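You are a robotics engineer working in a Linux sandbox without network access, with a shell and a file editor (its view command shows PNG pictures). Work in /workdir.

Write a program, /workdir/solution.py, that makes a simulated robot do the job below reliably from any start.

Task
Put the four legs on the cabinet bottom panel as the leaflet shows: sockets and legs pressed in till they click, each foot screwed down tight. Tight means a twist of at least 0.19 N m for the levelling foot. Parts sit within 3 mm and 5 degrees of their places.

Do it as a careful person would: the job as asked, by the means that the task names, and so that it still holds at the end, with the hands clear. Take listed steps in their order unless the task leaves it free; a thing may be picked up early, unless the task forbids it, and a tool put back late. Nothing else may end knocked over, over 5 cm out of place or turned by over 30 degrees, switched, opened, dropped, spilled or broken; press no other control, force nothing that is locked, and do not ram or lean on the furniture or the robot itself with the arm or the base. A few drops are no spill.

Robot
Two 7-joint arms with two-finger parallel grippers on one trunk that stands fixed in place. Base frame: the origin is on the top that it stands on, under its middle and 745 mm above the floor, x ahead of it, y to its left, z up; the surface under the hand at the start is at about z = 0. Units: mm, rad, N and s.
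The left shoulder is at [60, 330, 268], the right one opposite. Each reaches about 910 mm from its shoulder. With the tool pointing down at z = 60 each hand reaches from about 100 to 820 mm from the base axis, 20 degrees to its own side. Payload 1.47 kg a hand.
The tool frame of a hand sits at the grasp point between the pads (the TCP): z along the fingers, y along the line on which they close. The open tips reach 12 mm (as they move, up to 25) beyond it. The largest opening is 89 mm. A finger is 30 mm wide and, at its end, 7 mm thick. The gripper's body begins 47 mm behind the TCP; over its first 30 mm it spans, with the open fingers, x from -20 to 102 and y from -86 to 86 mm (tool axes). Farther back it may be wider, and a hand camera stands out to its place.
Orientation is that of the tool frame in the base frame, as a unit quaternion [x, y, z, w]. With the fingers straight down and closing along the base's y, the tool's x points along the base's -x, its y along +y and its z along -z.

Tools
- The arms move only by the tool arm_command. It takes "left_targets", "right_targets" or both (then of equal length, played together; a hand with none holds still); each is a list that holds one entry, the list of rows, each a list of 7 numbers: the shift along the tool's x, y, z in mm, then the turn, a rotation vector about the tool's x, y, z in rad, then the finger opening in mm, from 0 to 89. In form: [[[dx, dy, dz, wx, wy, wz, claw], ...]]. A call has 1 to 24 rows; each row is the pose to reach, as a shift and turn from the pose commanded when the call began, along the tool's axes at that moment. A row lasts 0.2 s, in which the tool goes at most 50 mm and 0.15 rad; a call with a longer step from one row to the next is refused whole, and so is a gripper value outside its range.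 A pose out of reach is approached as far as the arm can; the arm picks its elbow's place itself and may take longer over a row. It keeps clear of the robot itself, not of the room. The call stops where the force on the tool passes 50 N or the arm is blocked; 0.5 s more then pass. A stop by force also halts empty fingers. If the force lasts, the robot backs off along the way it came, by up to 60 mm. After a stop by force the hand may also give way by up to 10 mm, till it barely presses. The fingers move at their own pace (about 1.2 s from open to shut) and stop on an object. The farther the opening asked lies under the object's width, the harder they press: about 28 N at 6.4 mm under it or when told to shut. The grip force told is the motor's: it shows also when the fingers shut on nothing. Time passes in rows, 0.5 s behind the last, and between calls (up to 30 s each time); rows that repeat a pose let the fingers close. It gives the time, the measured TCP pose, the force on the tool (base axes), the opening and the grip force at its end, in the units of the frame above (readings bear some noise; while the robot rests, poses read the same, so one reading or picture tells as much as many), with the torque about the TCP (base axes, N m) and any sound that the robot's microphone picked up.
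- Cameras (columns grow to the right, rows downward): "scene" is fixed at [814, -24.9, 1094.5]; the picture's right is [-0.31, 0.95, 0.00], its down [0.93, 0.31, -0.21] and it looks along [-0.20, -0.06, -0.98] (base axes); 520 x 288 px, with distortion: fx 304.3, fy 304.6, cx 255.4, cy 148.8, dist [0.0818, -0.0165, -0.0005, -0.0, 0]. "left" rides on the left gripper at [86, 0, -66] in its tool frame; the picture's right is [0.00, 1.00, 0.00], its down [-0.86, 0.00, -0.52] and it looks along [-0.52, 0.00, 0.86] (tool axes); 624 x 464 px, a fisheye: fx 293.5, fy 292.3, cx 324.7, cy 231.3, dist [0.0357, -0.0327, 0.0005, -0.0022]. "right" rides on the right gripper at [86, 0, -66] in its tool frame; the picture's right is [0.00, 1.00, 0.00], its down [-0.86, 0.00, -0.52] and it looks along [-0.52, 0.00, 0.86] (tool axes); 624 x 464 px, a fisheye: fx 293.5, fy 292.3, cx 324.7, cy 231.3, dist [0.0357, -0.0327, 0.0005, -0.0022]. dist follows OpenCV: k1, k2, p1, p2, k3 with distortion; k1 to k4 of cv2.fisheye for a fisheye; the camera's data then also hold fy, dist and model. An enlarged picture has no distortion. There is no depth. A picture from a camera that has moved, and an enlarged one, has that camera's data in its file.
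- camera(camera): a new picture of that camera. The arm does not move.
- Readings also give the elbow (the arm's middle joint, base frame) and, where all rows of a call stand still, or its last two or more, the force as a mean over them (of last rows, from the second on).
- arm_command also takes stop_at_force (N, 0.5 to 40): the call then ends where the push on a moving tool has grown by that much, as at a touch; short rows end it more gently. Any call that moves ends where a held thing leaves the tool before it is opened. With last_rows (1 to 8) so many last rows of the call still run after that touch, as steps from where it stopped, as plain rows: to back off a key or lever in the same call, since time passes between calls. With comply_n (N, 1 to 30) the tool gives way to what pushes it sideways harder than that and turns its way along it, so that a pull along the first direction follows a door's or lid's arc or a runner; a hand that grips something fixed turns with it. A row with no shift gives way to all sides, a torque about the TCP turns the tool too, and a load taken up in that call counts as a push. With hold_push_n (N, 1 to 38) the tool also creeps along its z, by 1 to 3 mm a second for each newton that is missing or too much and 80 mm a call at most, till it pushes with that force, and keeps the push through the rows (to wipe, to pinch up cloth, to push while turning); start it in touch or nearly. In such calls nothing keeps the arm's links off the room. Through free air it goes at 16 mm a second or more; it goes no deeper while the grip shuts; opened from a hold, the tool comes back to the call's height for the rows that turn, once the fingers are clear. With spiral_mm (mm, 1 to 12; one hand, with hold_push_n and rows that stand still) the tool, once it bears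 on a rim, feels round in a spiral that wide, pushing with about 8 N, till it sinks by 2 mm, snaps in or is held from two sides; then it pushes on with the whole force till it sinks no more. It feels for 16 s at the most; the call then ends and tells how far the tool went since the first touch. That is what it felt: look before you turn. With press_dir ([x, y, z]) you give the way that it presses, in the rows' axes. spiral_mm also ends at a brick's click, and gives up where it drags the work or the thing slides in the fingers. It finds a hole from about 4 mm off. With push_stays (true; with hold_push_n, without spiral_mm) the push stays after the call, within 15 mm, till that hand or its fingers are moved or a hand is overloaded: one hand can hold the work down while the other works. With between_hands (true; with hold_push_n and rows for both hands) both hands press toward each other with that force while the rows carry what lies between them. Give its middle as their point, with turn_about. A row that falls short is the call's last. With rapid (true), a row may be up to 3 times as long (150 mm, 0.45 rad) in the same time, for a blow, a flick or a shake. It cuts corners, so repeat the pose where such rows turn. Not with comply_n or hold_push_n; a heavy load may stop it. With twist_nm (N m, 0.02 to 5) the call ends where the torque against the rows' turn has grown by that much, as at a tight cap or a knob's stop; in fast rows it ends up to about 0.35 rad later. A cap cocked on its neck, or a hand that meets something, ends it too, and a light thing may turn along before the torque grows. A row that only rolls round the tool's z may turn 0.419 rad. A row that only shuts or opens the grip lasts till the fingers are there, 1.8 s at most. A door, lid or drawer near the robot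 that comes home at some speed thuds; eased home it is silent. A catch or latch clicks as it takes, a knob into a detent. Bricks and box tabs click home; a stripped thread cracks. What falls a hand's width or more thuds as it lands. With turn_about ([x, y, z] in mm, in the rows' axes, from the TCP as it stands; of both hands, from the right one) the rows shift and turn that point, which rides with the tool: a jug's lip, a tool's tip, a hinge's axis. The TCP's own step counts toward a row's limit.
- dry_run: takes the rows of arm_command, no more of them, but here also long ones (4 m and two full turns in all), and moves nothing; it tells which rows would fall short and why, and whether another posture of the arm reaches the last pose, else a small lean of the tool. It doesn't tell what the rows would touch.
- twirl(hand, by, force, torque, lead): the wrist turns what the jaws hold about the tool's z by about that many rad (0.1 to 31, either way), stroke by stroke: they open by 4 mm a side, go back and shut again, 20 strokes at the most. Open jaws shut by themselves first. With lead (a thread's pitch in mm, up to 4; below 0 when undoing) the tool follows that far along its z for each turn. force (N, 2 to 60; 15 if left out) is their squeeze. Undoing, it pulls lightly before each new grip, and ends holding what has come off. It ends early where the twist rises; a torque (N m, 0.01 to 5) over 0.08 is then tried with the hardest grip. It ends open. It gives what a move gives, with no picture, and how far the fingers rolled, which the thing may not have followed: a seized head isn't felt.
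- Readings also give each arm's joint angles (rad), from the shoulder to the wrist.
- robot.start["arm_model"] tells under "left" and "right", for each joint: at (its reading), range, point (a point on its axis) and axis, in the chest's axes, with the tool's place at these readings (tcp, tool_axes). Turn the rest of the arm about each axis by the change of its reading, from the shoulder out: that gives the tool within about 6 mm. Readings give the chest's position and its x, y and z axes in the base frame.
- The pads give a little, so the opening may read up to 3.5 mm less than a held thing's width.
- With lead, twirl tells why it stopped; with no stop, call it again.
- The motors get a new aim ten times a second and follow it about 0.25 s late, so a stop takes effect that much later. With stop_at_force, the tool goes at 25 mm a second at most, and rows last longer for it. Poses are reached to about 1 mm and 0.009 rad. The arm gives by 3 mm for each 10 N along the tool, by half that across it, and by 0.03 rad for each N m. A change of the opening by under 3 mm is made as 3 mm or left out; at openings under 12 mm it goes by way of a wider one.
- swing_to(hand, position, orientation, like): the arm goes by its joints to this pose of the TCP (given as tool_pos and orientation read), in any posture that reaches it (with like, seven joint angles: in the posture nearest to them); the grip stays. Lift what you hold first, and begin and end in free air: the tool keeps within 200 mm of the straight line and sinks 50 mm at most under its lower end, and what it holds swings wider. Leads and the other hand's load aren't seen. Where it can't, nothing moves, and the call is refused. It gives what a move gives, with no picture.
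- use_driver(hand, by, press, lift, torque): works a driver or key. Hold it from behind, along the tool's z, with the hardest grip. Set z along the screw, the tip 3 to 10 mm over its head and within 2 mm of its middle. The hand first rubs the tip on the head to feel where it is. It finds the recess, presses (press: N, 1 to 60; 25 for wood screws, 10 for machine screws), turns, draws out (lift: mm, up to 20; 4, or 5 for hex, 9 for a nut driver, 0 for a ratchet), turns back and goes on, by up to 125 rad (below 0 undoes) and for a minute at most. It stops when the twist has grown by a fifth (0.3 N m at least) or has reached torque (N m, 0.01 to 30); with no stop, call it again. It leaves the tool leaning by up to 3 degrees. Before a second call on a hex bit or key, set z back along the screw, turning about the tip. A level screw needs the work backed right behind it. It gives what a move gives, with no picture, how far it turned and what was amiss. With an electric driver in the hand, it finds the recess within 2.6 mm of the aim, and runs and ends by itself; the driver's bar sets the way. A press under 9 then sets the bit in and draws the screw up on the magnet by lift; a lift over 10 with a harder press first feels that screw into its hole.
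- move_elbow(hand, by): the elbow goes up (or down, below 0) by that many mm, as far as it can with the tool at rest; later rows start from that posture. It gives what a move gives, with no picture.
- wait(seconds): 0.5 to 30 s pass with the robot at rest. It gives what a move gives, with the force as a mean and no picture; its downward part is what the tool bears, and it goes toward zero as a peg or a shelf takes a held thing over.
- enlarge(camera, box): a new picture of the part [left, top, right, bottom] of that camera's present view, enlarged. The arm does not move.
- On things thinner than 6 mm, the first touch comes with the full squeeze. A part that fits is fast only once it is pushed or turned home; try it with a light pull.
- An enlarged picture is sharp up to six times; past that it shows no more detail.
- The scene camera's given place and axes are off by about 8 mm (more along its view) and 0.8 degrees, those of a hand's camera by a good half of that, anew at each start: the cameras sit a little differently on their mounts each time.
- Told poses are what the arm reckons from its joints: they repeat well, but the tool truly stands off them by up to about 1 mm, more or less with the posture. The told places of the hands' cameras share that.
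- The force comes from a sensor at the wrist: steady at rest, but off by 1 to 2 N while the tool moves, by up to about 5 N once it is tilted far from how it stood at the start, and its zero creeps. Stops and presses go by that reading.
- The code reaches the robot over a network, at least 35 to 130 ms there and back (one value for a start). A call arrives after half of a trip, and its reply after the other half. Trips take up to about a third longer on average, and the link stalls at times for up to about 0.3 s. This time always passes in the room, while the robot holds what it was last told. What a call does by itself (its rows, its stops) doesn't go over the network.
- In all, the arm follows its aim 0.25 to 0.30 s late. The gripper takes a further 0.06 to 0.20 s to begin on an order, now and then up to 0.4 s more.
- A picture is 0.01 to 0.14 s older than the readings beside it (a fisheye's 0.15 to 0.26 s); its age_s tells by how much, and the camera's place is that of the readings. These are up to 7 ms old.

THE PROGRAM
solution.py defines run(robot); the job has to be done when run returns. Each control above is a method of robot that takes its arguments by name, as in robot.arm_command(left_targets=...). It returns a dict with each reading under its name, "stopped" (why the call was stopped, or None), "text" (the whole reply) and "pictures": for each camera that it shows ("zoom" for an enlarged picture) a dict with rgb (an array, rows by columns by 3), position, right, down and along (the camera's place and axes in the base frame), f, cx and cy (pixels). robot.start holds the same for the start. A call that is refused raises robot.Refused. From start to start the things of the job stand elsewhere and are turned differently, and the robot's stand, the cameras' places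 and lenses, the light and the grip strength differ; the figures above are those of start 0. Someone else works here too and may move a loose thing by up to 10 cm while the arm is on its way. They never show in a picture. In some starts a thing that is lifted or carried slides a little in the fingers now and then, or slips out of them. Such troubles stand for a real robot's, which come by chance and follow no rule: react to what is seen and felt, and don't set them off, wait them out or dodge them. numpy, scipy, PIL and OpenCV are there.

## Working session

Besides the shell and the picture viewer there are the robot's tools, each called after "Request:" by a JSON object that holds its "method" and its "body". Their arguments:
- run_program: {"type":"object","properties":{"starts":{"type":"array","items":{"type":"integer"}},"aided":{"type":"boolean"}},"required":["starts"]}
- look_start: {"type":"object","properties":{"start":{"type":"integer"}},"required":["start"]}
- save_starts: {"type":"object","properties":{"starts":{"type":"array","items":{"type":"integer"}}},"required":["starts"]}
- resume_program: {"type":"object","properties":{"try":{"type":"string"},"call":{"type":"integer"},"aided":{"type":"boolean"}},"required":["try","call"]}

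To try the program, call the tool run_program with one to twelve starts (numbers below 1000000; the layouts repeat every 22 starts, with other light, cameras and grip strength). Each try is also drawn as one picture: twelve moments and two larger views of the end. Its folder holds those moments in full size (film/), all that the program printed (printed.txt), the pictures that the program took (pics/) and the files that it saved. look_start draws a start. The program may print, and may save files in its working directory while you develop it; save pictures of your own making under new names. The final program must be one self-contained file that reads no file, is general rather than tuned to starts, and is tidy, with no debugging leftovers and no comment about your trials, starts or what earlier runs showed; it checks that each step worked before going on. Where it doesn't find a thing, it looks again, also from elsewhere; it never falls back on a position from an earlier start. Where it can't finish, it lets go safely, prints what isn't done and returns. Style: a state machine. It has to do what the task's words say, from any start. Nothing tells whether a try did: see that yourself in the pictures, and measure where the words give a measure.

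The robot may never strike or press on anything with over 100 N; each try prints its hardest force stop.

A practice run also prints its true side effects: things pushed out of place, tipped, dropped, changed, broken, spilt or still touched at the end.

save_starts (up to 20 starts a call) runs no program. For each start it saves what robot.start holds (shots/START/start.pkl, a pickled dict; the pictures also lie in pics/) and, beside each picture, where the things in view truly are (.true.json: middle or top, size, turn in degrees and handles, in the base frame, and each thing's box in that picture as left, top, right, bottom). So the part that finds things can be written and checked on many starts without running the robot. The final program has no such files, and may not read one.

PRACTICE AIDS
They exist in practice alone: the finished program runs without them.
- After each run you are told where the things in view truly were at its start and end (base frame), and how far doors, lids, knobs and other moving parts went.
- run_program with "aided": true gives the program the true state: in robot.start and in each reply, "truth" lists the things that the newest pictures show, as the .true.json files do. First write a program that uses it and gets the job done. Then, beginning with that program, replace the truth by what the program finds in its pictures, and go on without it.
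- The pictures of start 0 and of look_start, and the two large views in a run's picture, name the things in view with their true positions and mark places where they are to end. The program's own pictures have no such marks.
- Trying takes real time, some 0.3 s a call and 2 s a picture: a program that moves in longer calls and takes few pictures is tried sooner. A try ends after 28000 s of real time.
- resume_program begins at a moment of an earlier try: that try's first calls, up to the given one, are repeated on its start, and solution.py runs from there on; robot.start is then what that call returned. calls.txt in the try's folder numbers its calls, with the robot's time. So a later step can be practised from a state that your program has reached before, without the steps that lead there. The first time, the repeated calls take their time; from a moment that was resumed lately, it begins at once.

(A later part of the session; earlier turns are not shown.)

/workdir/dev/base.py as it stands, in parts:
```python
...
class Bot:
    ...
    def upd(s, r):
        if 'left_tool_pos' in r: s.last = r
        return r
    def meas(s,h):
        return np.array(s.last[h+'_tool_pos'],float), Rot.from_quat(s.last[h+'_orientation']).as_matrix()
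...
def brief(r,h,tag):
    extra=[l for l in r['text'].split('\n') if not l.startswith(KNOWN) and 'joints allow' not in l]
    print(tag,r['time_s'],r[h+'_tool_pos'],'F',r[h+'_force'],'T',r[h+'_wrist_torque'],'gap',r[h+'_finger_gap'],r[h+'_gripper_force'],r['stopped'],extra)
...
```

```bash
cd /workdir; cut -c1-200 runs/018_start2/printed.txt | head -75
```

```text
up 458.4 [557.9, 99.4, 148.6] F [-0.2, 0.1, 0.2] T [-0.03, -0.04, -0.03] gap 63.6 0.4 None []
back 460.6 [557.8, 99.2, 148.5] F [0.0, -0.2, 0.2] T [0.03, -0.01, -0.04] gap 63.6 0.0 None []
centre 462.1 [565.4, 94.8, 153.1] F [0.2, 0.1, 0.8] T [-0.02, 0.02, -0.04] gap 63.6 0.1 None []
centre 463.6 [566.6, 94.0, 153.0] F [0.0, 0.1, 0.3] T [-0.02, -0.01, -0.03] gap 63.6 0.1 None []
shut 465.5 [566.6, 94.0, 153.3] F [-0.2, 0.1, 0.7] T [-0.02, -0.02, -0.03] gap 55.8 27.6 None []
up 467.0 [566.5, 93.7, 154.4] F [0.0, 0.1, -0.2] T [-0.02, 0.0, -0.03] gap 55.8 27.2 None []
   TRUE [('cket', [566.0, 94.0, 27.0], 90.0, 0), (' leg', [566.0, 95.0, 81.0], -141.0, 0), ('foot', [566.0, 95.0, 131.0], -131.0, 0)] None
down 468.6 [566.7, 93.9, 153.4] F [0.2, 0.3, 0.9] T [-0.08, -0.02, -0.03] gap 55.8 27.5 None []
down 470.1 [566.8, 93.8, 153.4] F [0.0, 0.4, 2.8] T [-0.06, 0.03, -0.03] gap 55.8 27.0 None []
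down 471.6 [567.0, 93.7, 153.3] F [-0.6, 0.7, 4.1] T [-0.05, 0.06, -0.03] gap 55.8 27.0 None []
down 473.1 [567.2, 93.9, 153.3] F [-1.1, 0.3, 5.6] T [-0.09, 0.09, -0.03] gap 55.8 26.9 None []
down 474.8 [566.6, 94.2, 153.3] F [-0.3, -0.2, 7.0] T [-0.04, 0.04, -0.04] gap 55.8 27.0 None []
down 476.3 [566.8, 94.0, 153.2] F [-0.9, 0.2, 8.6] T [-0.01, 0.14, -0.03] gap 55.8 26.8 None []
down 477.8 [566.8, 94.0, 153.2] F [-0.9, 0.2, 9.9] T [0.0, 0.17, -0.04] gap 55.8 27.3 None []
down 479.4 [566.9, 93.9, 153.2] F [-1.4, 0.5, 11.2] T [0.0, 0.19, -0.03] gap 55.8 27.8 None []
down 480.8 [566.6, 93.8, 153.1] F [-0.9, 0.6, 12.5] T [0.01, 0.15, -0.04] gap 55.8 27.9 None []
down 482.3 [566.6, 93.7, 153.1] F [-1.2, 0.7, 13.9] T [0.04, 0.17, -0.03] gap 55.8 27.4 None []
down 483.8 [566.6, 93.9, 153.1] F [-1.6, 0.3, 15.2] T [-0.01, 0.18, -0.04] gap 55.8 27.1 None []
   TRUE [('cket', [566.0, 94.0, 27.0], 90.0, 0), (' leg', [567.0, 95.0, 80.0], -141.0, 0), ('foot', [566.0, 95.0, 130.0], -131.0, 0)] None
relax 485.5 [565.1, 94.6, 153.3] F [2.5, -1.1, 0.2] T [-0.18, -0.23, -0.03] gap 55.8 27.7 None []
up 487.0 [565.5, 94.4, 153.3] F [1.7, -0.7, 0.4] T [-0.11, -0.14, -0.03] gap 55.8 27.5 None []
up 488.4 [565.6, 94.2, 154.4] F [0.8, -0.2, -0.6] T [-0.08, -0.08, -0.03] gap 55.8 26.6 None []
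   TRUE [('cket', [566.0, 94.0, 27.0], 90.0, 0), (' leg', [566.0, 95.0, 81.0], -141.0, 0), ('foot', [566.0, 95.0, 131.0], -131.0, 0)] None
down 490.1 [565.8, 94.2, 154.1] F [0.6, -0.1, -0.3] T [-0.06, -0.03, -0.03] gap 55.8 26.9 None []
down 491.5 [565.9, 94.3, 153.7] F [0.2, -0.1, 0.7] T [-0.03, -0.02, -0.03] gap 55.8 27.6 None []
down 493.0 [566.0, 94.3, 153.6] F [-0.1, -0.1, 2.6] T [-0.01, 0.0, -0.03] gap 55.8 27.3 None []
down 494.5 [566.2, 94.2, 153.6] F [-0.6, -0.1, 4.1] T [0.06, 0.05, -0.03] gap 55.8 27.2 None []
down 496.0 [566.5, 93.8, 153.2] F [-1.1, 0.2, 5.8] T [0.08, 0.1, -0.03] gap 55.8 27.3 None []
down 497.5 [566.3, 94.0, 153.1] F [-0.5, -0.6, 6.6] T [0.04, 0.01, -0.03] gap 55.8 27.1 None []
down 499.0 [566.5, 93.7, 153.1] F [-0.7, 0.4, 8.3] T [0.08, 0.07, -0.03] gap 55.8 26.6 None []
down 500.5 [566.6, 93.8, 153.1] F [-1.2, 0.1, 9.7] T [0.03, 0.09, -0.02] gap 55.8 27.3 None []
down 502.0 [566.3, 93.8, 153.1] F [-0.6, 0.1, 10.7] T [0.04, 0.07, -0.03] gap 55.8 26.7 None []
down 503.4 [566.3, 93.7, 153.0] F [-0.9, 0.3, 12.0] T [0.06, 0.09, -0.03] gap 55.8 27.1 None []
down 504.9 [566.4, 93.5, 153.0] F [-1.3, 0.4, 13.7] T [0.1, 0.13, -0.03] gap 55.8 27.3 None []
down 506.4 [566.6, 93.4, 153.0] F [-1.9, 0.9, 15.3] T [0.09, 0.19, -0.03] gap 55.8 27.5 None []
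   TRUE [('cket', [566.0, 94.0, 27.0], 90.0, 0), (' leg', [567.0, 94.0, 80.0], -141.0, 0), ('foot', [567.0, 94.0, 130.0], -131.0, 0)] None
relax 508.1 [564.9, 94.4, 153.6] F [2.6, -1.3, 0.0] T [-0.1, -0.29, -0.03] gap 55.8 26.8 None []
up 509.6 [565.4, 94.3, 153.5] F [1.4, -0.7, -0.2] T [-0.09, -0.25, -0.03] gap 55.8 27.1 None []
up 511.1 [565.7, 93.9, 154.2] F [0.4, -0.3, -0.9] T [-0.05, -0.17, -0.03] gap 55.8 27.2 None []
up 512.5 [565.9, 93.8, 156.0] F [-0.3, 0.1, -0.6] T [-0.08, -0.12, -0.03] gap 55.8 27.3 None []
up 514.0 [565.8, 93.8, 156.9] F [-0.5, -0.1, -0.8] T [-0.04, -0.1, -0.03] gap 55.8 26.8 None []
   TRUE [('cket', [566.0, 94.0, 27.0], 90.0, 0), (' leg', [566.0, 95.0, 84.0], -141.0, 0), ('foot', [566.0, 95.0, 134.0], -131.0, 0)] None
down 515.6 [565.5, 93.8, 155.9] F [0.7, -0.2, -0.5] T [-0.02, -0.12, -0.03] gap 55.8 26.7 None []
down 517.1 [565.6, 93.9, 154.4] F [0.5, 0.4, -0.7] T [-0.09, -0.12, -0.03] gap 55.8 27.8 None []
down 518.6 [565.8, 93.9, 153.9] F [0.0, 0.5, -0.5] T [-0.08, -0.08, -0.03] gap 55.8 26.5 None []
down 520.9 [565.9, 94.0, 153.3] F [-0.5, 0.1, 1.6] T [-0.06, -0.1, -0.03] gap 55.8 26.6 None []
down 522.4 [565.6, 93.9, 153.3] F [0.0, 0.2, 3.4] T [-0.01, -0.11, -0.03] gap 55.8 26.6 None []
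down 523.8 [565.7, 94.1, 153.2] F [-0.1, -0.4, 4.7] T [-0.03, -0.01, -0.03] gap 55.8 27.2 None []
down 525.3 [565.8, 93.8, 153.2] F [-0.5, 0.7, 6.3] T [-0.01, 0.0, -0.03] gap 55.8 26.8 None []
down 526.8 [565.9, 94.0, 153.2] F [-0.7, 0.0, 7.5] T [-0.01, 0.04, -0.03] gap 55.8 27.5 None []
down 528.3 [566.1, 93.9, 153.2] F [-1.1, 0.1, 9.3] T [0.0, 0.08, -0.03] gap 55.8 27.6 None []
down 529.8 [566.0, 93.9, 153.1] F [-0.7, 0.3, 10.1] T [0.02, 0.03, -0.03] gap 55.8 27.4 None []
down 531.3 [566.1, 93.8, 153.1] F [-0.8, 0.4, 11.5] T [0.04, 0.07, -0.03] gap 55.8 27.6 None []
down 532.9 [566.3, 93.6, 153.1] F [-1.4, 0.7, 13.2] T [0.06, 0.09, -0.03] gap 55.8 26.9 None []
down 534.4 [566.0, 93.8, 153.0] F [-1.0, 0.0, 14.0] T [0.03, 0.07, -0.03] gap 55.8 27.5 None []
down 535.9 [565.9, 93.4, 153.0] F [-1.3, 1.0, 15.8] T [0.09, 0.11, -0.03] gap 55.8 27.4 None []
   TRUE [('cket', [566.0, 94.0, 27.0], 90.0, 0), (' leg', [566.0, 94.0, 80.0], -141.0, 0), ('foot', [566.0, 94.0, 130.0], -131.0, 0)] None
relax 537.5 [564.6, 94.7, 153.3] F [2.6, -1.5, 0.9] T [-0.09, -0.28, -0.03] gap 55.8 27.2 None []
down 539.0 [565.1, 94.4, 153.1] F [1.1, -0.5, 4.1] T [0.01, -0.15, -0.03] gap 55.8 27.2 None []
down 540.5 [565.5, 94.1, 153.3] F [-0.3, 0.3, 7.8] T [0.08, -0.01, -0.03] gap 55.8 27.2 None []
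down 542.0 [565.9, 94.1, 153.2] F [-1.4, 0.3, 10.9] T [0.05, 0.09, -0.03] gap 55.8 26.5 None []
down 543.5 [566.0, 93.9, 153.1] F [-1.4, 0.3, 13.6] T [0.12, 0.11, -0.03] gap 55.8 27.2 None []
down 544.9 [565.9, 93.6, 153.0] F [-1.4, 0.8, 16.0] T [0.15, 0.1, -0.03] gap 55.8 27.2 None []
null 546.4 [566.0, 93.6, 153.0] F [-1.2, 0.9, 16.0] T [0.12, 0.1, -0.03] gap 55.8 27.1 None []
null 547.9 [565.9, 93.8, 153.0] F [-1.1, 0.2, 15.9] T [0.08, 0.09, -0.03] gap 55.8 27.5 None []
null 549.4 [565.4, 93.9, 153.0] F [-0.3, 0.1, 15.1] T [0.04, -0.02, -0.04] gap 55.8 27.3 None []
side 550.8 [565.4, 93.9, 153.0] F [-0.3, 0.3, 15.2] T [0.0, -0.01, -0.03] gap 55.8 27.3 None []
side 552.3 [565.6, 94.3, 153.0] F [-0.5, -0.6, 15.2] T [-0.05, 0.03, -0.04] gap 55.8 27.7 None []
side 553.8 [565.6, 94.6, 153.0] F [-0.6, -0.6, 15.3] T [-0.1, 0.04, -0.04] gap 55.8 27.4 None []
side 555.3 [564.8, 94.9, 152.8] F [0.9, -1.7, 14.6] T [-0.13, -0.04, -0.04] gap 55.8 27.3 None []
side 556.8 [564.8, 95.3, 152.8] F [0.5, -2.1, 14.7] T [-0.17, -0.02, -0.03] gap 55.8 27.6 None []
side 558.2 [564.7, 95.6, 152.9] F [0.8, -2.2, 13.4] T [-0.22, -0.05, -0.03] gap 55.8 27.6 None []
side 559.7 [564.6, 96.8, 152.6] F [-0.2, -2.4, 13.2] T [-0.2, 0.03, -0.03] gap 55.8 27.5 None []
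side 561.2 [564.7, 96.9, 152.5] F [-0.3, -2.3, 13.5] T [-0.19, 0.01, -0.03] gap 55.8 27.0 None []
side 562.7 [564.2, 97.7, 152.6] F [0.3, -2.6, 13.4] T [-0.22, 0.01, -0.04] gap 55.8 27.7 None []
```

```bash
cd /workdir; tail -1 runs/018_start2/calls.txt; cat dev/base.py > solution.py; cat >> solution.py <<'EOF'
def run(robot):
    b=Bot(robot); h='left'; b.claw[h]=0
    T=(565.7,94.3)
    def tr():
        r=robot.camera(camera='right')
        print('   TRUE',[(t['name'][-4:],t['centre'],t['yaw'],t['tilt']) for t in r['truth'] if np.hypot(t['centre'][0]-T[0],t['centre'][1]-T[1])<40], r.get('heard'))
    def step(d,tag,c=0,a=0,**kw):
        R=b.meas(h)[1]; d=R.T@np.array(d,float)
        n=int(abs(a)/.4)+1
        r=b.upd(robot.arm_command(left_targets=[[[*map(float,d),0,0,float(a*min(1,(i+1)/n)),float(c)] for i in range(n+3)]],**kw)); brief(r,h,tag)
        return r
    def null(dz,tag):
        F=np.array(b.last['left_force']); return step([F[0]/3,F[1]/3,dz],tag)
    step([0,0,0],'rest',c=64)
    for i in range(2):
        step(np.array([566.2,94.3,153])-b.meas(h)[0],'centre',c=64)
    step([0,0,0],'shut')
    for i in range(14):
        r=null(-1.5,'down')
        if 'heard' in r: break
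    tr()
    for i in range(3): null(0,'null')
    for i in range(14):
        r=step([0,.7,0],'side')
        if 'heard' in r: break
    tr()
    for j in range(0,i+1,2): r=step([0,-1.4,0],'back')
    for i in range(2): null(0,'null')
    tr()
    step([0,0,0],'open',c=64)
    tr()
EOF
```

```text
349 586.1 s camera
```

Request:
{"method": "resume_program", "body": {"try": "018_start2", "call": 349, "aided": true}}

```text
start 2: the program ran to its end; ended at 655 s after 49 calls; force stops 0; side effects: none; picture: runs/019_start2/film.png
truly, at the start (base frame, mm): leg socket middle [580.0, -471.0, 31.0], turned 90.0 degrees; cabinet leg middle [390.0, -471.0, 59.0], turned 90.0 degrees; levelling foot middle [485.0, -471.0, 27.0], turned 90.0 degrees; leg socket middle [580.0, -379.0, 31.0], turned 90.0 degrees; cabinet leg middle [390.0, -379.0, 59.0], turned 90.0 degrees; levelling foot middle [485.0, -379.0, 27.0], turned 90.0 degrees; leg socket middle [580.0, 229.0, 31.0], turned 90.0 degrees; cabinet leg middle [390.0, 229.0, 59.0], turned 90.0 degrees; levelling foot middle [485.0, 229.0, 27.0], turned 90.0 degrees; leg socket middle [580.0, 321.0, 31.0], turned 90.0 degrees; cabinet leg middle [390.0, 321.0, 59.0], turned 90.0 degrees; levelling foot middle [485.0, 321.0, 27.0], turned 90.0 degrees; cabinet bottom panel middle [485.0, -75.0, 9.0], turned 90.0 degrees; leg holder middle [485.0, 275.0, 11.0], turned 90.0 degrees; cabinet base leaflet middle [201.0, -48.0, 133.0], turned 85.0 degrees; leg holder middle [485.0, -425.0, 11.0], turned 90.0 degrees
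truly, at the end (base frame, mm): leg socket middle [580.0, -471.0, 31.0], turned 90.0 degrees; cabinet leg middle [390.0, -471.0, 59.0], turned 90.0 degrees; levelling foot middle [485.0, -471.0, 27.0], turned 90.0 degrees; leg socket middle [580.0, -379.0, 31.0], turned 90.0 degrees; cabinet leg middle [390.0, -379.0, 59.0], turned 90.0 degrees; levelling foot middle [485.0, -379.0, 27.0], turned 90.0 degrees; leg socket middle [566.0, 95.0, 27.0], turned 90.0 degrees; cabinet leg middle [566.0, 95.0, 79.0], turned -140.0 degrees; levelling foot middle [566.0, 95.0, 129.0], turned -130.0 degrees; leg socket middle [580.0, 321.0, 31.0], turned 90.0 degrees; cabinet leg middle [390.0, 321.0, 59.0], turned 90.0 degrees; levelling foot middle [485.0, 321.0, 27.0], turned 90.0 degrees; cabinet bottom panel middle [486.0, -75.0, 9.0], turned 90.0 degrees; leg holder middle [485.0, 275.0, 11.0], turned 90.0 degrees; cabinet base leaflet middle [201.0, -48.0, 133.0], turned 85.0 degrees; leg holder middle [485.0, -425.0, 11.0], turned 90.0 degrees
24.7] T [-0.1, 0.21, -0.03] gap 56.1 27.3 None []
side 624.2 [565.9, 94.0, 151.2] F [0.5, -2.7, 23.9] T [-0.1, 0.17, -0.02] gap 56.1 27.8 None []
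side 625.7 [566.1, 94.1, 151.2] F [-0.3, -2.9, 24.2] T [-0.07, 0.21, -0.02] gap 56.1 27.0 None []
side 627.2 [565.8, 94.5, 151.3] F [-0.1, -3.7, 24.0] T [-0.11, 0.23, -0.01] gap 56.1 27.0 None []
side 628.7 [565.8, 94.7, 151.3] F [-0.2, -3.8, 24.0] T [-0.14, 0.21, -0.01] gap 56.1 27.8 None []
side 630.2 [565.9, 95.0, 151.3] F [0.2, -4.9, 23.5] T [-0.15, 0.22, -0.01] gap 56.1 27.2 None []
side 631.7 [565.8, 95.3, 151.3] F [0.1, -5.0, 23.4] T [-0.17, 0.19, -0.02] gap 56.1 27.7 None []
side 633.1 [565.8, 95.6, 151.2] F [0.2, -5.3, 23.3] T [-0.19, 0.18, -0.03] gap 56.1 27.3 None []
side 634.6 [565.6, 96.1, 151.2] F [0.2, -5.9, 23.3] T [-0.23, 0.15, -0.03] gap 56.1 27.4 None []
side 636.1 [565.5, 96.5, 151.3] F [0.1, -5.8, 23.4] T [-0.25, 0.16, -0.03] gap 56.1 27.4 None []
side 637.6 [565.3, 97.0, 151.4] F [0.0, -5.8, 23.5] T [-0.24, 0.15, -0.03] gap 56.1 27.2 None []
side 639.1 [565.2, 97.7, 151.2] F [-0.6, -5.7, 23.9] T [-0.28, 0.26, -0.02] gap 56.1 27.8 None []
   TRUE [('cket', [566.0, 95.0, 26.0], 90.0, 0), (' leg', [566.0, 97.0, 79.0], -140.0, 2), ('foot', [566.0, 98.0, 129.0], -131.0, 2)] None
back 640.7 [565.0, 97.6, 151.1] F [0.0, -5.1, 23.7] T [-0.21, 0.23, -0.04] gap 56.1 27.4 None []
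back 642.2 [565.3, 96.8, 151.1] F [-0.3, -3.8, 23.8] T [-0.02, 0.21, -0.04] gap 56.1 27.3 None []
back 643.7 [565.5, 96.3, 151.0] F [-0.1, -3.4, 24.1] T [0.03, 0.24, -0.04] gap 56.1 27.6 None []
back 645.1 [565.7, 95.5, 151.0] F [0.0, -2.5, 23.9] T [0.0, 0.22, -0.04] gap 56.1 26.9 None []
back 646.6 [566.0, 95.0, 150.9] F [-0.7, -1.0, 24.8] T [0.02, 0.23, -0.05] gap 56.1 27.6 None []
back 648.1 [565.9, 94.8, 150.8] F [0.2, -0.4, 24.6] T [0.0, 0.21, -0.05] gap 56.1 27.3 None []
back 649.6 [566.0, 94.3, 150.8] F [-0.4, 2.1, 25.3] T [-0.01, 0.21, -0.06] gap 56.1 27.3 None []
null 651.1 [566.0, 94.3, 150.7] F [-0.5, 1.3, 25.1] T [-0.01, 0.18, -0.04] gap 56.1 27.3 None []
null 652.6 [566.0, 94.4, 150.7] F [0.2, 0.0, 24.5] T [-0.02, 0.21, -0.03] gap 56.1 27.0 None []
   TRUE [('cket', [566.0, 95.0, 26.0], 90.0, 0), (' leg', [566.0, 95.0, 78.0], -140.0, 0), ('foot', [566.0, 95.0, 128.0], -130.0, 0)] None
open 655.0 [565.8, 94.5, 150.6] F [0.3, 0.2, 0.1] T [-0.05, 0.04, -0.03] gap 64.3 0.0 None []
   TRUE [('cket', [566.0, 95.0, 27.0], 90.0, 0), (' leg', [566.0, 95.0, 79.0], -140.0, 0), ('foot', [566.0, 95.0, 129.0], -130.0, 0)] None
```

```bash
cd /workdir; cut -c1-200 runs/019_start2/printed.txt | head -75
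```

```text
rest 587.6 [564.5, 95.0, 152.1] F [0.0, -0.1, 0.4] T [0.01, -0.01, -0.03] gap 64.3 0.2 None []
centre 589.1 [562.9, 95.9, 143.1] F [0.1, 0.3, 0.0] T [-0.06, 0.02, -0.03] gap 64.3 0.1 None []
centre 590.6 [565.9, 93.8, 153.1] F [-0.3, 0.0, 0.5] T [-0.01, -0.05, -0.03] gap 64.3 0.1 None []
shut 592.7 [565.9, 93.8, 153.4] F [-0.3, 0.0, 0.7] T [-0.02, -0.05, -0.03] gap 56.1 27.5 None []
down 594.2 [566.2, 93.7, 153.3] F [-1.0, 0.4, 4.0] T [0.01, 0.04, -0.03] gap 56.1 27.1 None []
down 595.7 [566.8, 93.6, 153.4] F [-1.6, 0.7, 5.4] T [0.05, 0.07, -0.03] gap 56.1 27.5 None []
down 597.2 [566.7, 93.8, 153.3] F [-1.6, 0.5, 7.9] T [0.0, 0.08, -0.03] gap 56.1 27.3 None []
down 598.7 [566.3, 93.8, 153.3] F [-1.0, 0.1, 8.9] T [0.06, 0.02, -0.03] gap 56.1 27.1 None []
down 600.2 [566.4, 93.7, 153.3] F [-1.4, 0.6, 11.8] T [0.07, 0.11, -0.03] gap 56.1 27.0 None []
down 601.7 [566.5, 93.6, 153.2] F [-2.1, 1.0, 13.3] T [0.08, 0.14, -0.03] gap 56.1 27.0 None []
down 603.2 [566.3, 93.6, 153.3] F [-1.8, 0.6, 15.8] T [0.07, 0.16, -0.03] gap 56.1 27.2 None []
down 604.8 [565.9, 93.6, 153.2] F [-0.9, 0.7, 16.3] T [0.05, 0.15, -0.03] gap 56.1 27.0 None []
down 606.4 [565.8, 93.4, 153.1] F [-1.1, 1.0, 17.5] T [0.03, 0.13, -0.03] gap 56.1 27.3 None []
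down 607.8 [566.0, 93.6, 151.4] F [-0.2, -0.1, 17.2] T [-0.01, 0.16, -0.03] gap 56.1 27.8 None []
down 609.3 [566.3, 93.5, 151.4] F [-2.2, 1.6, 20.4] T [0.02, 0.23, -0.04] gap 56.1 27.7 None []
down 610.8 [566.1, 93.5, 151.4] F [-0.6, 0.6, 20.9] T [-0.04, 0.22, -0.03] gap 56.1 27.5 None []
down 612.3 [566.2, 93.5, 151.3] F [-1.3, 1.1, 23.9] T [-0.05, 0.26, -0.03] gap 56.1 27.1 None []
down 613.7 [566.0, 93.5, 151.2] F [0.0, -0.2, 24.6] T [-0.05, 0.21, -0.04] gap 55.8 27.5 None []
   TRUE [('cket', [566.0, 95.0, 26.0], 90.0, 0), (' leg', [566.0, 94.0, 78.0], -140.0, 0), ('foot', [566.0, 94.0, 128.0], -130.0, 0)] None
null 615.4 [566.0, 93.6, 151.2] F [-0.1, -0.2, 24.7] T [-0.06, 0.2, -0.04] gap 56.1 27.9 None []
null 616.9 [566.0, 93.6, 151.2] F [-0.1, -0.3, 24.6] T [-0.05, 0.2, -0.04] gap 56.1 27.4 None []
null 618.3 [566.0, 93.6, 151.2] F [0.0, -0.3, 24.6] T [-0.05, 0.21, -0.04] gap 56.1 27.8 None []
side 619.8 [566.0, 93.6, 151.2] F [-0.1, -0.1, 24.5] T [-0.08, 0.19, -0.04] gap 56.1 27.5 None []
side 621.3 [566.0, 93.7, 151.2] F [0.5, -1.5, 24.0] T [-0.09, 0.18, -0.03] gap 56.1 27.6 None []
side 622.8 [566.2, 93.7, 151.2] F [-0.9, -1.3, 24.7] T [-0.1, 0.21, -0.03] gap 56.1 27.3 None []
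side 624.2 [565.9, 94.0, 151.2] F [0.5, -2.7, 23.9] T [-0.1, 0.17, -0.02] gap 56.1 27.8 None []
side 625.7 [566.1, 94.1, 151.2] F [-0.3, -2.9, 24.2] T [-0.07, 0.21, -0.02] gap 56.1 27.0 None []
side 627.2 [565.8, 94.5, 151.3] F [-0.1, -3.7, 24.0] T [-0.11, 0.23, -0.01] gap 56.1 27.0 None []
side 628.7 [565.8, 94.7, 151.3] F [-0.2, -3.8, 24.0] T [-0.14, 0.21, -0.01] gap 56.1 27.8 None []
side 630.2 [565.9, 95.0, 151.3] F [0.2, -4.9, 23.5] T [-0.15, 0.22, -0.01] gap 56.1 27.2 None []
side 631.7 [565.8, 95.3, 151.3] F [0.1, -5.0, 23.4] T [-0.17, 0.19, -0.02] gap 56.1 27.7 None []
side 633.1 [565.8, 95.6, 151.2] F [0.2, -5.3, 23.3] T [-0.19, 0.18, -0.03] gap 56.1 27.3 None []
side 634.6 [565.6, 96.1, 151.2] F [0.2, -5.9, 23.3] T [-0.23, 0.15, -0.03] gap 56.1 27.4 None []
side 636.1 [565.5, 96.5, 151.3] F [0.1, -5.8, 23.4] T [-0.25, 0.16, -0.03] gap 56.1 27.4 None []
side 637.6 [565.3, 97.0, 151.4] F [0.0, -5.8, 23.5] T [-0.24, 0.15, -0.03] gap 56.1 27.2 None []
side 639.1 [565.2, 97.7, 151.2] F [-0.6, -5.7, 23.9] T [-0.28, 0.26, -0.02] gap 56.1 27.8 None []
   TRUE [('cket', [566.0, 95.0, 26.0], 90.0, 0), (' leg', [566.0, 97.0, 79.0], -140.0, 2), ('foot', [566.0, 98.0, 129.0], -131.0, 2)] None
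back 640.7 [565.0, 97.6, 151.1] F [0.0, -5.1, 23.7] T [-0.21, 0.23, -0.04] gap 56.1 27.4 None []
back 642.2 [565.3, 96.8, 151.1] F [-0.3, -3.8, 23.8] T [-0.02, 0.21, -0.04] gap 56.1 27.3 None []
back 643.7 [565.5, 96.3, 151.0] F [-0.1, -3.4, 24.1] T [0.03, 0.24, -0.04] gap 56.1 27.6 None []
back 645.1 [565.7, 95.5, 151.0] F [0.0, -2.5, 23.9] T [0.0, 0.22, -0.04] gap 56.1 26.9 None []
back 646.6 [566.0, 95.0, 150.9] F [-0.7, -1.0, 24.8] T [0.02, 0.23, -0.05] gap 56.1 27.6 None []
back 648.1 [565.9, 94.8, 150.8] F [0.2, -0.4, 24.6] T [0.0, 0.21, -0.05] gap 56.1 27.3 None []
back 649.6 [566.0, 94.3, 150.8] F [-0.4, 2.1, 25.3] T [-0.01, 0.21, -0.06] gap 56.1 27.3 None []
null 651.1 [566.0, 94.3, 150.7] F [-0.5, 1.3, 25.1] T [-0.01, 0.18, -0.04] gap 56.1 27.3 None []
null 652.6 [566.0, 94.4, 150.7] F [0.2, 0.0, 24.5] T [-0.02, 0.21, -0.03] gap 56.1 27.0 None []
   TRUE [('cket', [566.0, 95.0, 26.0], 90.0, 0), (' leg', [566.0, 95.0, 78.0], -140.0, 0), ('foot', [566.0, 95.0, 128.0], -130.0, 0)] None
open 655.0 [565.8, 94.5, 150.6] F [0.3, 0.2, 0.1] T [-0.05, 0.04, -0.03] gap 64.3 0.0 None []
   TRUE [('cket', [566.0, 95.0, 27.0], 90.0, 0), (' leg', [566.0, 95.0, 79.0], -140.0, 0), ('foot', [566.0, 95.0, 129.0], -130.0, 0)] None
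```

```bash
cd /workdir; for r in 009 010 011 012 013 014; do echo == $r; grep -n "heard\|TRUE" runs/${r}_start2/printed.txt | cut -c1-170 | head -40; done; ls runs/013_start2; head -60 runs/013_start2/calls.txt | tail -14
```

```text
== 009
6:   TRUE [([566.0, 95.0, 41.0], 90.0, 0, [21.0, 60.0])]
8:   TRUE [([566.0, 95.0, 35.0], 90.0, 1, [15.0, 55.0])]
9:spiral 38.3 [564.7, 94.2, 47.3] F [-0.8, -0.1, -0.2] T [0.2, -0.08, 0.04] gap 42.8 27.3 stopped in row 4 (left hand): it sank and bears again, or is held from two sides
10:   TRUE [([565.0, 95.0, 27.0], 90.0, 0, [7.0, 46.0])]
12:   TRUE [([567.0, 94.0, 26.0], 90.0, 0, [7.0, 46.0])]
14:   TRUE [([566.0, 94.0, 27.0], 90.0, 0, [7.0, 46.0])]
19:   TRUE [([565.0, 95.0, 102.0], 90.0, 1, [49.0, 154.0])]
21:   TRUE [([566.0, 95.0, 80.0], 90.0, 1, [27.0, 133.0])]
22:push 65.7 [565.3, 94.2, 101.9] F [-8.3, 2.9, 20.4] T [0.21, 0.24, -0.01] gap 34.7 26.4 None ['heard: snap']
23:   TRUE [([566.0, 94.0, 79.0], 90.0, 0, [26.0, 131.0])]
25:   TRUE [([566.0, 94.0, 79.0], 90.0, 0, [26.0, 131.0])]
== 010
6:   TRUE [([566.0, 95.0, 158.0], 90.0, 0, [137.0, 179.0])]
8:   TRUE [([566.0, 94.0, 138.0], 90.0, 0, [117.0, 159.0])]
9:twirl 94.2 [565.8, 94.4, 157.2] F [-1.0, -0.2, -0.1] T [-0.06, 0.14, -0.01] gap 55.8 27.5 it has come off its thread and is still held ['heard: pop', 'fingers rolled: 3
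11:   TRUE [([566.0, 94.0, 136.0], -120.0, 0, [115.0, 157.0])]
12:   TRUE [([566.0, 94.0, 136.0], -120.0, 0, [115.0, 157.0])]
== 011
1:   TRUE [('cket', [566.0, 94.0, 27.0], 90.0, 0), (' leg', [566.0, 94.0, 79.0], 90.0, 0), ('foot', [566.0, 94.0, 138.0], 90.0, 0)]
4:   TRUE [('cket', [566.0, 94.0, 27.0], 90.0, 0), (' leg', [566.0, 94.0, 79.0], 90.0, 0), ('foot', [566.0, 94.0, 138.0], 58.0, 0)]
7:   TRUE [('cket', [566.0, 94.0, 27.0], 90.0, 0), (' leg', [566.0, 94.0, 79.0], 90.0, 0), ('foot', [566.0, 95.0, 137.0], -5.0, 0)]
8:turn 95.6 [566.2, 94.3, 158.1] F [-0.9, -1.3, 2.8] T [-0.17, -0.06, 0.01] gap 55.8 27.4 None ['heard: pop']
10:   TRUE [('cket', [566.0, 94.0, 27.0], 90.0, 0), (' leg', [567.0, 95.0, 79.0], 85.0, 0), ('foot', [567.0, 95.0, 136.0], -68.0, 0)]
11:open 98.8 [566.1, 94.8, 157.8] F [-0.3, -0.1, -0.3] T [0.02, -0.05, -0.01] gap 66.3 0.1 None ['heard: snap']
12:   TRUE [('cket', [566.0, 94.0, 27.0], 90.0, 0), (' leg', [566.0, 95.0, 79.0], 85.0, 0), ('foot', [566.0, 95.0, 136.0], -68.0, 0)]
15:   TRUE [('cket', [566.0, 94.0, 27.0], 90.0, 0), (' leg', [566.0, 95.0, 79.0], 85.0, 0), ('foot', [566.0, 95.0, 136.0], -99.0, 0)]
18:   TRUE [('cket', [566.0, 94.0, 27.0], 90.0, 0), (' leg', [566.0, 95.0, 79.0], 85.0, 0), ('foot', [566.0, 95.0, 135.0], -162.0, 0)]
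20:turn 113.8 [566.4, 94.1, 155.8] F [-1.0, -0.1, 2.9] T [0.06, 0.0, 0.01] gap 55.8 26.6 None ['heard: pop']
21:   TRUE [('cket', [566.0, 94.0, 27.0], 90.0, 0), (' leg', [567.0, 94.0, 79.0], 73.0, 0), ('foot', [567.0, 94.0, 135.0], 134.0, 0)]
22:open 115.2 [566.2, 94.3, 155.2] F [-0.2, -0.2, 0.1] T [0.02, -0.03, -0.01] gap 66.3 0.1 None ['heard: snap']
23:   TRUE [('cket', [566.0, 94.0, 27.0], 90.0, 0), (' leg', [567.0, 94.0, 79.0], 73.0, 0), ('foot', [567.0, 94.0, 135.0], 134.0, 0)]
26:   TRUE [('cket', [566.0, 94.0, 27.0], 90.0, 0), (' leg', [567.0, 94.0, 79.0], 73.0, 0), ('foot', [567.0, 94.0, 135.0], 103.0, 0)]
29:   TRUE [('cket', [566.0, 94.0, 27.0], 90.0, 0), (' leg', [567.0, 94.0, 79.0], 73.0, 0), ('foot', [567.0, 95.0, 134.0], 40.0, 0)]
30:turn 128.6 [566.4, 94.8, 154.7] F [-1.6, -1.1, 3.2] T [-0.02, 0.2, 0.02] gap 55.8 27.3 None ['heard: pop']
32:   TRUE [('cket', [566.0, 94.0, 27.0], 90.0, 0), (' leg', [567.0, 95.0, 79.0], 44.0, 0), ('foot', [567.0, 95.0, 134.0], -23.0, 0)]
33:open 132.2 [566.4, 95.2, 154.5] F [0.0, -0.1, -0.2] T [0.01, 0.0, -0.01] gap 66.0 0.1 None ['heard: snap']
34:   TRUE [('cket', [566.0, 94.0, 27.0], 90.0, 0), (' leg', [566.0, 95.0, 79.0], 44.0, 0), ('foot', [566.0, 95.0, 134.0], -23.0, 0)]
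37:   TRUE [('cket', [566.0, 94.0, 27.0], 90.0, 0), (' leg', [566.0, 95.0, 79.0], 44.0, 0), ('foot', [566.0, 95.0, 134.0], -55.0, 0)]
40:   TRUE [('cket', [566.0, 94.0, 27.0], 90.0, 0), (' leg', [566.0, 95.0, 79.0], 44.0, 0), ('foot', [566.0, 95.0, 133.0], -118.0, 0)]
41:turn 145.5 [566.4, 94.2, 153.0] F [-1.8, -0.1, 0.8] T [-0.06, 0.1, 0.01] gap 55.8 28.0 None ['heard: pop']
43:   TRUE [('cket', [566.0, 94.0, 27.0], 90.0, 0), (' leg', [567.0, 95.0, 79.0], 11.0, 0), ('foot', [567.0, 95.0, 133.0], 179.0, 0)]
45:   TRUE [('cket', [566.0, 94.0, 27.0], 90.0, 0), (' leg', [567.0, 95.0, 79.0], 11.0, 0), ('foot', [567.0, 95.0, 133.0], 179.0, 0)]
48:   TRUE [('cket', [566.0, 94.0, 27.0], 90.0, 0), (' leg', [566.0, 95.0, 79.0], -21.0, 0), ('foot', [566.0, 95.0, 133.0], 148.0, 0)]
51:   TRUE [('cket', [566.0, 94.0, 27.0], 90.0, 0), (' leg', [567.0, 95.0, 79.0], -76.0, 0), ('foot', [567.0, 95.0, 133.0], 84.0, 0)]
54:   TRUE [('cket', [566.0, 94.0, 27.0], 90.0, 0), (' leg', [567.0, 95.0, 79.0], -111.0, 0), ('foot', [567.0, 95.0, 133.0], 21.0, 0)]
56:   TRUE [('cket', [566.0, 94.0, 27.0], 90.0, 0), (' leg', [566.0, 95.0, 79.0], -111.0, 0), ('foot', [566.0, 95.0, 133.0], 21.0, 0)]
== 012
19:   TRUE [('cket', [566.0, 94.0, 27.0], 90.0, 0), (' leg', [566.0, 94.0, 79.0], 90.0, 0)]
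21:   TRUE [('cket', [566.0, 94.0, 27.0], 90.0, 0), (' leg', [566.0, 94.0, 79.0], 90.0, 0)]
26:bend x 96.7 [566.6, 94.1, 134.4] F [-2.4, 0.0, 0.2] T [-0.03, 0.15, 0.0] gap 34.7 28.0 None ['heard: pop']
27:   TRUE [('cket', [566.0, 94.0, 27.0], 90.0, 0), (' leg', [567.0, 94.0, 79.0], 90.0, 1)]
28:open 97.9 [566.8, 94.1, 134.5] F [0.1, -0.1, 0.0] T [0.01, 0.01, -0.01] gap 44.9 0.1 None ['heard: snap']
29:   TRUE [('cket', [566.0, 94.0, 27.0], 90.0, 0), (' leg', [567.0, 94.0, 79.0], 90.0, 0)]
33:bend y 103.7 [565.3, 95.0, 134.7] F [-0.5, -2.2, -0.1] T [-0.27, 0.01, -0.01] gap 34.7 28.1 None ['heard: pop']
34:   TRUE [('cket', [566.0, 94.0, 27.0], 90.0, 0), (' leg', [566.0, 95.0, 79.0], 90.0, 0)]
35:open 105.1 [565.2, 95.5, 134.5] F [-0.3, 0.2, 0.1] T [-0.03, -0.04, -0.01] gap 44.9 0.1 None ['heard: snap']
36:   TRUE [('cket', [566.0, 94.0, 27.0], 90.0, 0), (' leg', [566.0, 95.0, 79.0], 90.0, 0)]
44:twist 115.3 [564.8, 93.4, 134.9] F [0.2, 1.2, -0.1] T [0.12, -0.04, 0.0] gap 34.7 27.4 None ['heard: pop']
45:   TRUE [('cket', [566.0, 94.0, 27.0], 90.0, 0), (' leg', [566.0, 94.0, 79.0], 90.0, 0)]
46:open 116.7 [564.9, 93.6, 134.7] F [-0.4, -0.1, 0.1] T [0.02, -0.06, -0.01] gap 44.9 0.0 None ['heard: snap']
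47:   TRUE [('cket', [566.0, 94.0, 27.0], 90.0, 0), (' leg', [566.0, 94.0, 79.0], 90.0, 0)]
52:pull 124.3 [565.6, 93.8, 142.1] F [-0.1, -0.7, 4.0] T [-0.08, -0.12, -0.01] gap 34.7 27.8 None ['heard: pop']
53:   TRUE [('cket', [566.0, 95.0, 27.0], 90.0, 0), (' leg', [566.0, 95.0, 80.0], 90.0, 1)]
56:   TRUE [('cket', [566.0, 95.0, 27.0], 90.0, 0), (' leg', [566.0, 95.0, 80.0], 89.0, 0)]
== 013
3:back+shut 91.6 [566.6, 94.7, 160.0] F [0.1, -0.3, 0.0] T [0.0, 0.0, -0.01] gap 55.8 27.6 None ['heard: pop']
7:   TRUE [('cket', [566.0, 94.0, 27.0], 90.0, 0), (' leg', [566.0, 94.0, 79.0], 45.0, 0), ('foot', [566.0, 95.0, 137.0], 21.0, 0)]
8:back+shut 96.8 [566.5, 94.7, 159.9] F [-0.4, 0.3, 0.0] T [-0.04, -0.04, -0.02] gap 55.8 27.5 None ['heard: snap']
24:   TRUE [('cket', [566.0, 94.0, 27.0], 90.0, 0), (' leg', [566.0, 94.0, 79.0], 45.0, 0), ('foot', [566.0, 95.0, 136.0], -163.0, 0)]
41:   TRUE [('cket', [566.0, 94.0, 27.0], 90.0, 0), (' leg', [566.0, 94.0, 79.0], 45.0, 0), ('foot', [566.0, 95.0, 134.0], 13.0, 0)]
58:   TRUE [('cket', [566.0, 94.0, 27.0], 90.0, 0), (' leg', [566.0, 94.0, 79.0], 45.0, 0), ('foot', [566.0, 94.0, 133.0], -170.0, 0)]
65:turn 165.3 [566.5, 94.2, 159.3] F [0.1, -0.4, 0.0] T [-0.03, 0.0, -0.02] gap 55.1 26.5 None ['heard: pop']
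67:back+shut 169.1 [566.3, 94.4, 159.9] F [0.0, 0.2, 0.3] T [-0.01, 0.01, -0.05] gap 55.8 26.9 None ['heard: snap']
75:   TRUE [('cket', [566.0, 94.0, 27.0], 90.0, 0), (' leg', [566.0, 95.0, 79.0], 38.0, 0), ('foot', [566.0, 95.0, 131.0], 6.0, 0)]
86:slow 209.4 [566.4, 94.1, 159.9] F [0.0, -0.7, -0.1] T [0.08, -0.02, -0.02] gap 55.8 27.7 None ['heard: pop']
88:back+shut 212.7 [566.3, 94.5, 159.7] F [-0.3, 0.4, 0.3] T [-0.03, -0.02, -0.02] gap 56.1 27.3 None ['heard: snap']
92:   TRUE [('cket', [566.0, 94.0, 27.0], 90.0, 0), (' leg', [566.0, 94.0, 79.0], 0.0, 0), ('foot', [566.0, 94.0, 130.0], -177.0, 0)]
105:   TRUE [('cket', [566.0, 94.0, 27.0], 90.0, 0), (' leg', [566.0, 94.0, 79.0], 0.0, 0), ('foot', [566.0, 95.0, 129.0], 46.0, 0)]
144:fine 272.1 [566.1, 94.3, 159.4] F [0.2, -0.8, 0.1] T [-0.14, -0.04, -0.01] gap 56.1 26.9 None ['heard: pop']
146:   TRUE [('cket', [566.0, 94.0, 27.0], 90.0, 0), (' leg', [566.0, 95.0, 79.0], 0.0, 0), ('foot', [566.0, 95.0, 129.0], 28.0, 0)]
== 014
11:shut 96.4 [566.7, 94.8, 153.5] F [-0.4, 0.2, 0.2] T [-0.03, -0.04, 0.0] gap 55.8 28.1 None ['heard: pop']
15:   TRUE [('cket', [566.0, 94.0, 27.0], 90.0, 0), (' leg', [566.0, 95.0, 79.0], -45.0, 0), ('foot', [566.0, 95.0, 137.0], -48.0, 0)]
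16:back 102.5 [566.5, 94.2, 153.3] F [0.0, 0.1, 0.2] T [-0.01, 0.0, 0.0] gap 63.9 0.1 None ['heard: snap']
18:shut 104.4 [566.7, 94.1, 154.3] F [-1.2, -0.2, 0.7] T [-0.03, 0.1, 0.0] gap 55.8 27.8 None ['heard: pop']
22:back 110.2 [566.3, 94.4, 153.8] F [0.0, -0.4, -0.3] T [0.05, 0.0, -0.02] gap 63.9 0.0 None ['heard: snap']
26:turn 117.6 [566.2, 94.5, 155.7] F [-1.6, -0.6, 0.2] T [-0.3, 0.01, 0.0] gap 55.1 27.4 None ['heard: pop']
34:   TRUE [('cket', [566.0, 94.0, 27.0], 90.0, 0), (' leg', [566.0, 95.0, 80.0], 48.0, 0), ('foot', [566.0, 95.0, 138.0], -100.0, 0)]
53:   TRUE [('cket', [566.0, 94.0, 27.0], 90.0, 0), (' leg', [566.0, 95.0, 80.0], -5.0, 0), ('foot', [566.0, 95.0, 138.0], -153.0, 0)]
72:   TRUE [('cket', [566.0, 94.0, 27.0], 90.0, 0), (' leg', [566.0, 95.0, 80.0], -58.0, 0), ('foot', [566.0, 95.0, 138.0], 155.0, 0)]
91:   TRUE [('cket', [566.0, 94.0, 27.0], 90.0, 0), (' leg', [566.0, 95.0, 80.0], -110.0, 0), ('foot', [566.0, 95.0, 138.0], 102.0, 0)]
110:   TRUE [('cket', [566.0, 94.0, 27.0], 90.0, 0), (' leg', [566.0, 95.0, 80.0], -163.0, 0), ('foot', [566.0, 95.0, 138.0], 49.0, 0)]
129:   TRUE [('cket', [566.0, 94.0, 27.0], 90.0, 0), (' leg', [566.0, 95.0, 80.0], 145.0, 0), ('foot', [566.0, 95.0, 138.0], -3.0, 0)]
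138:   TRUE [('cket', [566.0, 94.0, 27.0], 90.0, 0), (' leg', [566.0, 95.0, 80.0], 7.0, 0), ('foot', [566.0, 95.0, 138.0], -141.0, 0)]
219:   TRUE [('cket', [566.0, 94.0, 27.0], 90.0, 0), (' leg', [566.0, 95.0, 80.0], -61.0, 0), ('foot', [566.0, 95.0, 138.0], 152.0, 0)]
calls.txt
film
film.png
pics
printed.txt
solution.py
47 82.1 s arm_command
48 84.0 s arm_command
49 84.1 s enlarge
50 87.2 s arm_command
51 88.7 s arm_command
52 91.6 s arm_command
53 93.5 s arm_command
54 93.7 s camera
55 96.8 s arm_command
56 98.7 s arm_command
57 102.1 s arm_command
58 104.0 s arm_command
59 107.3 s arm_command
60 109.2 s arm_command
```

```bash
cd /workdir; cat dev/base.py > solution.py; cat >> solution.py <<'EOF'
def run(robot):
    b=Bot(robot); h='left'; b.claw[h]=0
    T=(565.7,94.3)
    tot=np.zeros(3)
    def tr():
        r=robot.camera(camera='right')
        print('   TRUE',[(t['name'][-4:],t['centre'],t['yaw'],t['tilt']) for t in r['truth'] if np.hypot(t['centre'][0]-T[0],t['centre'][1]-T[1])<40], r.get('heard'))
    def step(d,tag,c=0,a=0,**kw):
        tot[:]+=d
        R=b.meas(h)[1]; d=R.T@np.array(d,float)
        n=int(abs(a)/.4)+1
        r=b.upd(robot.arm_command(left_targets=[[[*map(float,d),0,0,float(a*min(1,(i+1)/n)),float(c)] for i in range(n+2)]],**kw))
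        F=np.array(r['left_force']); Tq=np.array(r['left_wrist_torque'])
        brief(r,h,tag+' M %s'%(Tq+np.cross([0,0,.125],F))[:2].round(2))
        return r
    def null(dz,tag):
        F=np.array(b.last['left_force']); return step([F[0]/3,F[1]/3,dz],tag)
    for pre,sg in ((14,1),(0,-1),(24,-1)):
        for i in range(14):
            if b.last['left_force'][2]>pre-1: break
            r=null(-1.5,'down')
        for i in range(2): null(0,'null')
        for i in range(20):
            r=step([0,.7*sg,0],'side')
            if 'heard' in r: break
        tr()
        step([0,-.7*sg*(i+1),0],'back')
        step(-tot,'relax')
        step([0,0,0],'open',c=64)
        step([0,0,0],'shut')
        tr()
EOF
```

```text
(no output)
```

Request:
{"method": "resume_program", "body": {"try": "010_start2", "call": 50, "aided": true}}

```text
start 2: the program ran to its end; ended at 154 s after 55 calls; force stops 0; side effects: lg foot is still touched; picture: runs/020_start2/film.png
truly, at the start (base frame, mm): leg socket middle [580.0, -471.0, 31.0], turned 90.0 degrees; cabinet leg middle [390.0, -471.0, 59.0], turned 90.0 degrees; levelling foot middle [485.0, -471.0, 27.0], turned 90.0 degrees; leg socket middle [580.0, -379.0, 31.0], turned 90.0 degrees; cabinet leg middle [390.0, -379.0, 59.0], turned 90.0 degrees; levelling foot middle [485.0, -379.0, 27.0], turned 90.0 degrees; leg socket middle [580.0, 229.0, 31.0], turned 90.0 degrees; cabinet leg middle [390.0, 229.0, 59.0], turned 90.0 degrees; levelling foot middle [485.0, 229.0, 27.0], turned 90.0 degrees; leg socket middle [580.0, 321.0, 31.0], turned 90.0 degrees; cabinet leg middle [390.0, 321.0, 59.0], turned 90.0 degrees; levelling foot middle [485.0, 321.0, 27.0], turned 90.0 degrees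; cabinet bottom panel middle [485.0, -75.0, 9.0], turned 90.0 degrees; leg holder middle [485.0, 275.0, 11.0], turned 90.0 degrees; cabinet base leaflet middle [201.0, -48.0, 133.0], turned 85.0 degrees; leg holder middle [485.0, -425.0, 11.0], turned 90.0 degrees
truly, at the end (base frame, mm): leg socket middle [580.0, -471.0, 31.0], turned 90.0 degrees; cabinet leg middle [390.0, -471.0, 59.0], turned 90.0 degrees; levelling foot middle [485.0, -471.0, 27.0], turned 90.0 degrees; leg socket middle [580.0, -379.0, 31.0], turned 90.0 degrees; cabinet leg middle [390.0, -379.0, 59.0], turned 90.0 degrees; levelling foot middle [485.0, -379.0, 27.0], turned 90.0 degrees; leg socket middle [566.0, 94.0, 27.0], turned 90.0 degrees; cabinet leg middle [566.0, 94.0, 79.0], turned 90.0 degrees; levelling foot middle [566.0, 94.0, 137.0], turned 90.0 degrees; leg socket middle [580.0, 321.0, 31.0], turned 90.0 degrees; cabinet leg middle [390.0, 321.0, 59.0], turned 90.0 degrees; levelling foot middle [485.0, 321.0, 27.0], turned 90.0 degrees; cabinet bottom panel middle [486.0, -76.0, 9.0], turned 90.0 degrees; leg holder middle [485.0, 275.0, 11.0], turned 90.0 degrees; cabinet base leaflet middle [201.0, -48.0, 133.0], turned 85.0 degrees; leg holder middle [485.0, -425.0, 11.0], turned 90.0 degrees
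 -0.06] 128.4 [566.5, 94.4, 159.8] F [-1.5, 1.1, 15.2] T [0.19, 0.13, 0.0] gap 55.8 27.3 None []
down M [ 0.14 -0.09] 129.6 [566.5, 94.5, 159.8] F [-1.6, 0.2, 16.3] T [0.16, 0.11, 0.03] gap 55.8 27.7 None []
down M [ 0.1  -0.06] 130.9 [566.4, 94.5, 159.8] F [-1.3, 0.6, 18.6] T [0.17, 0.1, 0.02] gap 55.8 27.6 None []
down M [0.12 0.06] 132.3 [566.3, 94.5, 159.8] F [-0.2, 0.6, 19.3] T [0.19, 0.08, 0.01] gap 55.8 27.8 None []
down M [-0.02 -0.17] 133.6 [566.4, 94.5, 159.8] F [-2.0, 1.6, 22.7] T [0.18, 0.08, 0.0] gap 55.8 27.9 None []
down M [ 0.11 -0.22] 134.9 [566.4, 94.5, 159.7] F [-2.4, 0.7, 23.8] T [0.2, 0.08, 0.01] gap 55.8 27.5 None []
null M [0.16 0.02] 136.2 [566.3, 94.5, 159.7] F [-0.2, 0.2, 23.1] T [0.18, 0.04, 0.0] gap 55.8 27.6 None []
null M [0.17 0.03] 137.5 [566.3, 94.5, 159.7] F [-0.1, 0.1, 22.8] T [0.18, 0.04, 0.01] gap 55.8 27.0 None []
side M [0.14 0.01] 138.8 [566.3, 94.5, 159.7] F [-0.1, 0.2, 23.0] T [0.16, 0.02, 0.01] gap 55.8 27.8 None []
side M [ 0.   -0.08] 140.0 [566.3, 94.4, 159.7] F [-0.7, 1.5, 23.4] T [0.19, 0.01, 0.0] gap 55.8 27.7 None []
side M [-0.2  -0.22] 141.3 [566.4, 94.4, 159.7] F [-1.7, 3.1, 24.0] T [0.19, -0.01, 0.0] gap 55.8 27.4 None []
side M [-0.2  -0.23] 142.6 [566.3, 94.3, 159.7] F [-1.7, 3.1, 23.9] T [0.19, -0.02, 0.0] gap 55.8 27.2 None []
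side M [-0.36 -0.37] 143.9 [566.4, 94.3, 159.6] F [-2.7, 4.6, 24.4] T [0.21, -0.03, -0.02] gap 55.8 27.5 None []
side M [-0.47 -0.19] 145.2 [566.3, 94.2, 159.6] F [-1.3, 5.6, 24.1] T [0.23, -0.03, -0.05] gap 55.8 27.3 None []
side M [-0.47 -0.2 ] 146.5 [566.3, 94.2, 159.6] F [-1.3, 5.6, 24.0] T [0.23, -0.04, -0.04] gap 55.8 27.3 None []
side M [-0.42 -0.18] 147.8 [566.6, 93.3, 159.8] F [-1.3, 5.9, 24.0] T [0.32, -0.02, -0.01] gap 55.8 27.3 None ['heard: pop']
   TRUE [('cket', [566.0, 94.0, 26.0], 90.0, 0), (' leg', [566.0, 94.0, 78.0], 90.0, 0), ('foot', [566.0, 94.0, 137.0], 90.0, 0)] None
back M [0.31 0.02] 149.3 [566.3, 94.4, 159.7] F [0.5, -1.1, 22.3] T [0.17, -0.04, 0.01] gap 55.8 27.5 None []
relax M [ 0.11 -0.1 ] 150.6 [567.1, 94.1, 159.9] F [0.8, -0.7, -0.1] T [0.02, -0.2, -0.01] gap 55.8 27.0 None []
open M [-0.01 -0.14] 152.2 [567.0, 94.2, 159.5] F [-0.5, 0.0, -0.4] T [-0.01, -0.08, -0.01] gap 64.3 0.1 None ['heard: snap']
shut M [ 0.29 -0.06] 153.9 [566.9, 94.3, 159.7] F [0.3, -2.4, -0.4] T [-0.01, -0.1, 0.01] gap 55.8 27.0 None []
   TRUE [('cket', [566.0, 94.0, 27.0], 90.0, 0), (' leg', [566.0, 94.0, 79.0], 90.0, 0), ('foot', [566.0, 94.0, 137.0], 90.0, 0)] None
```

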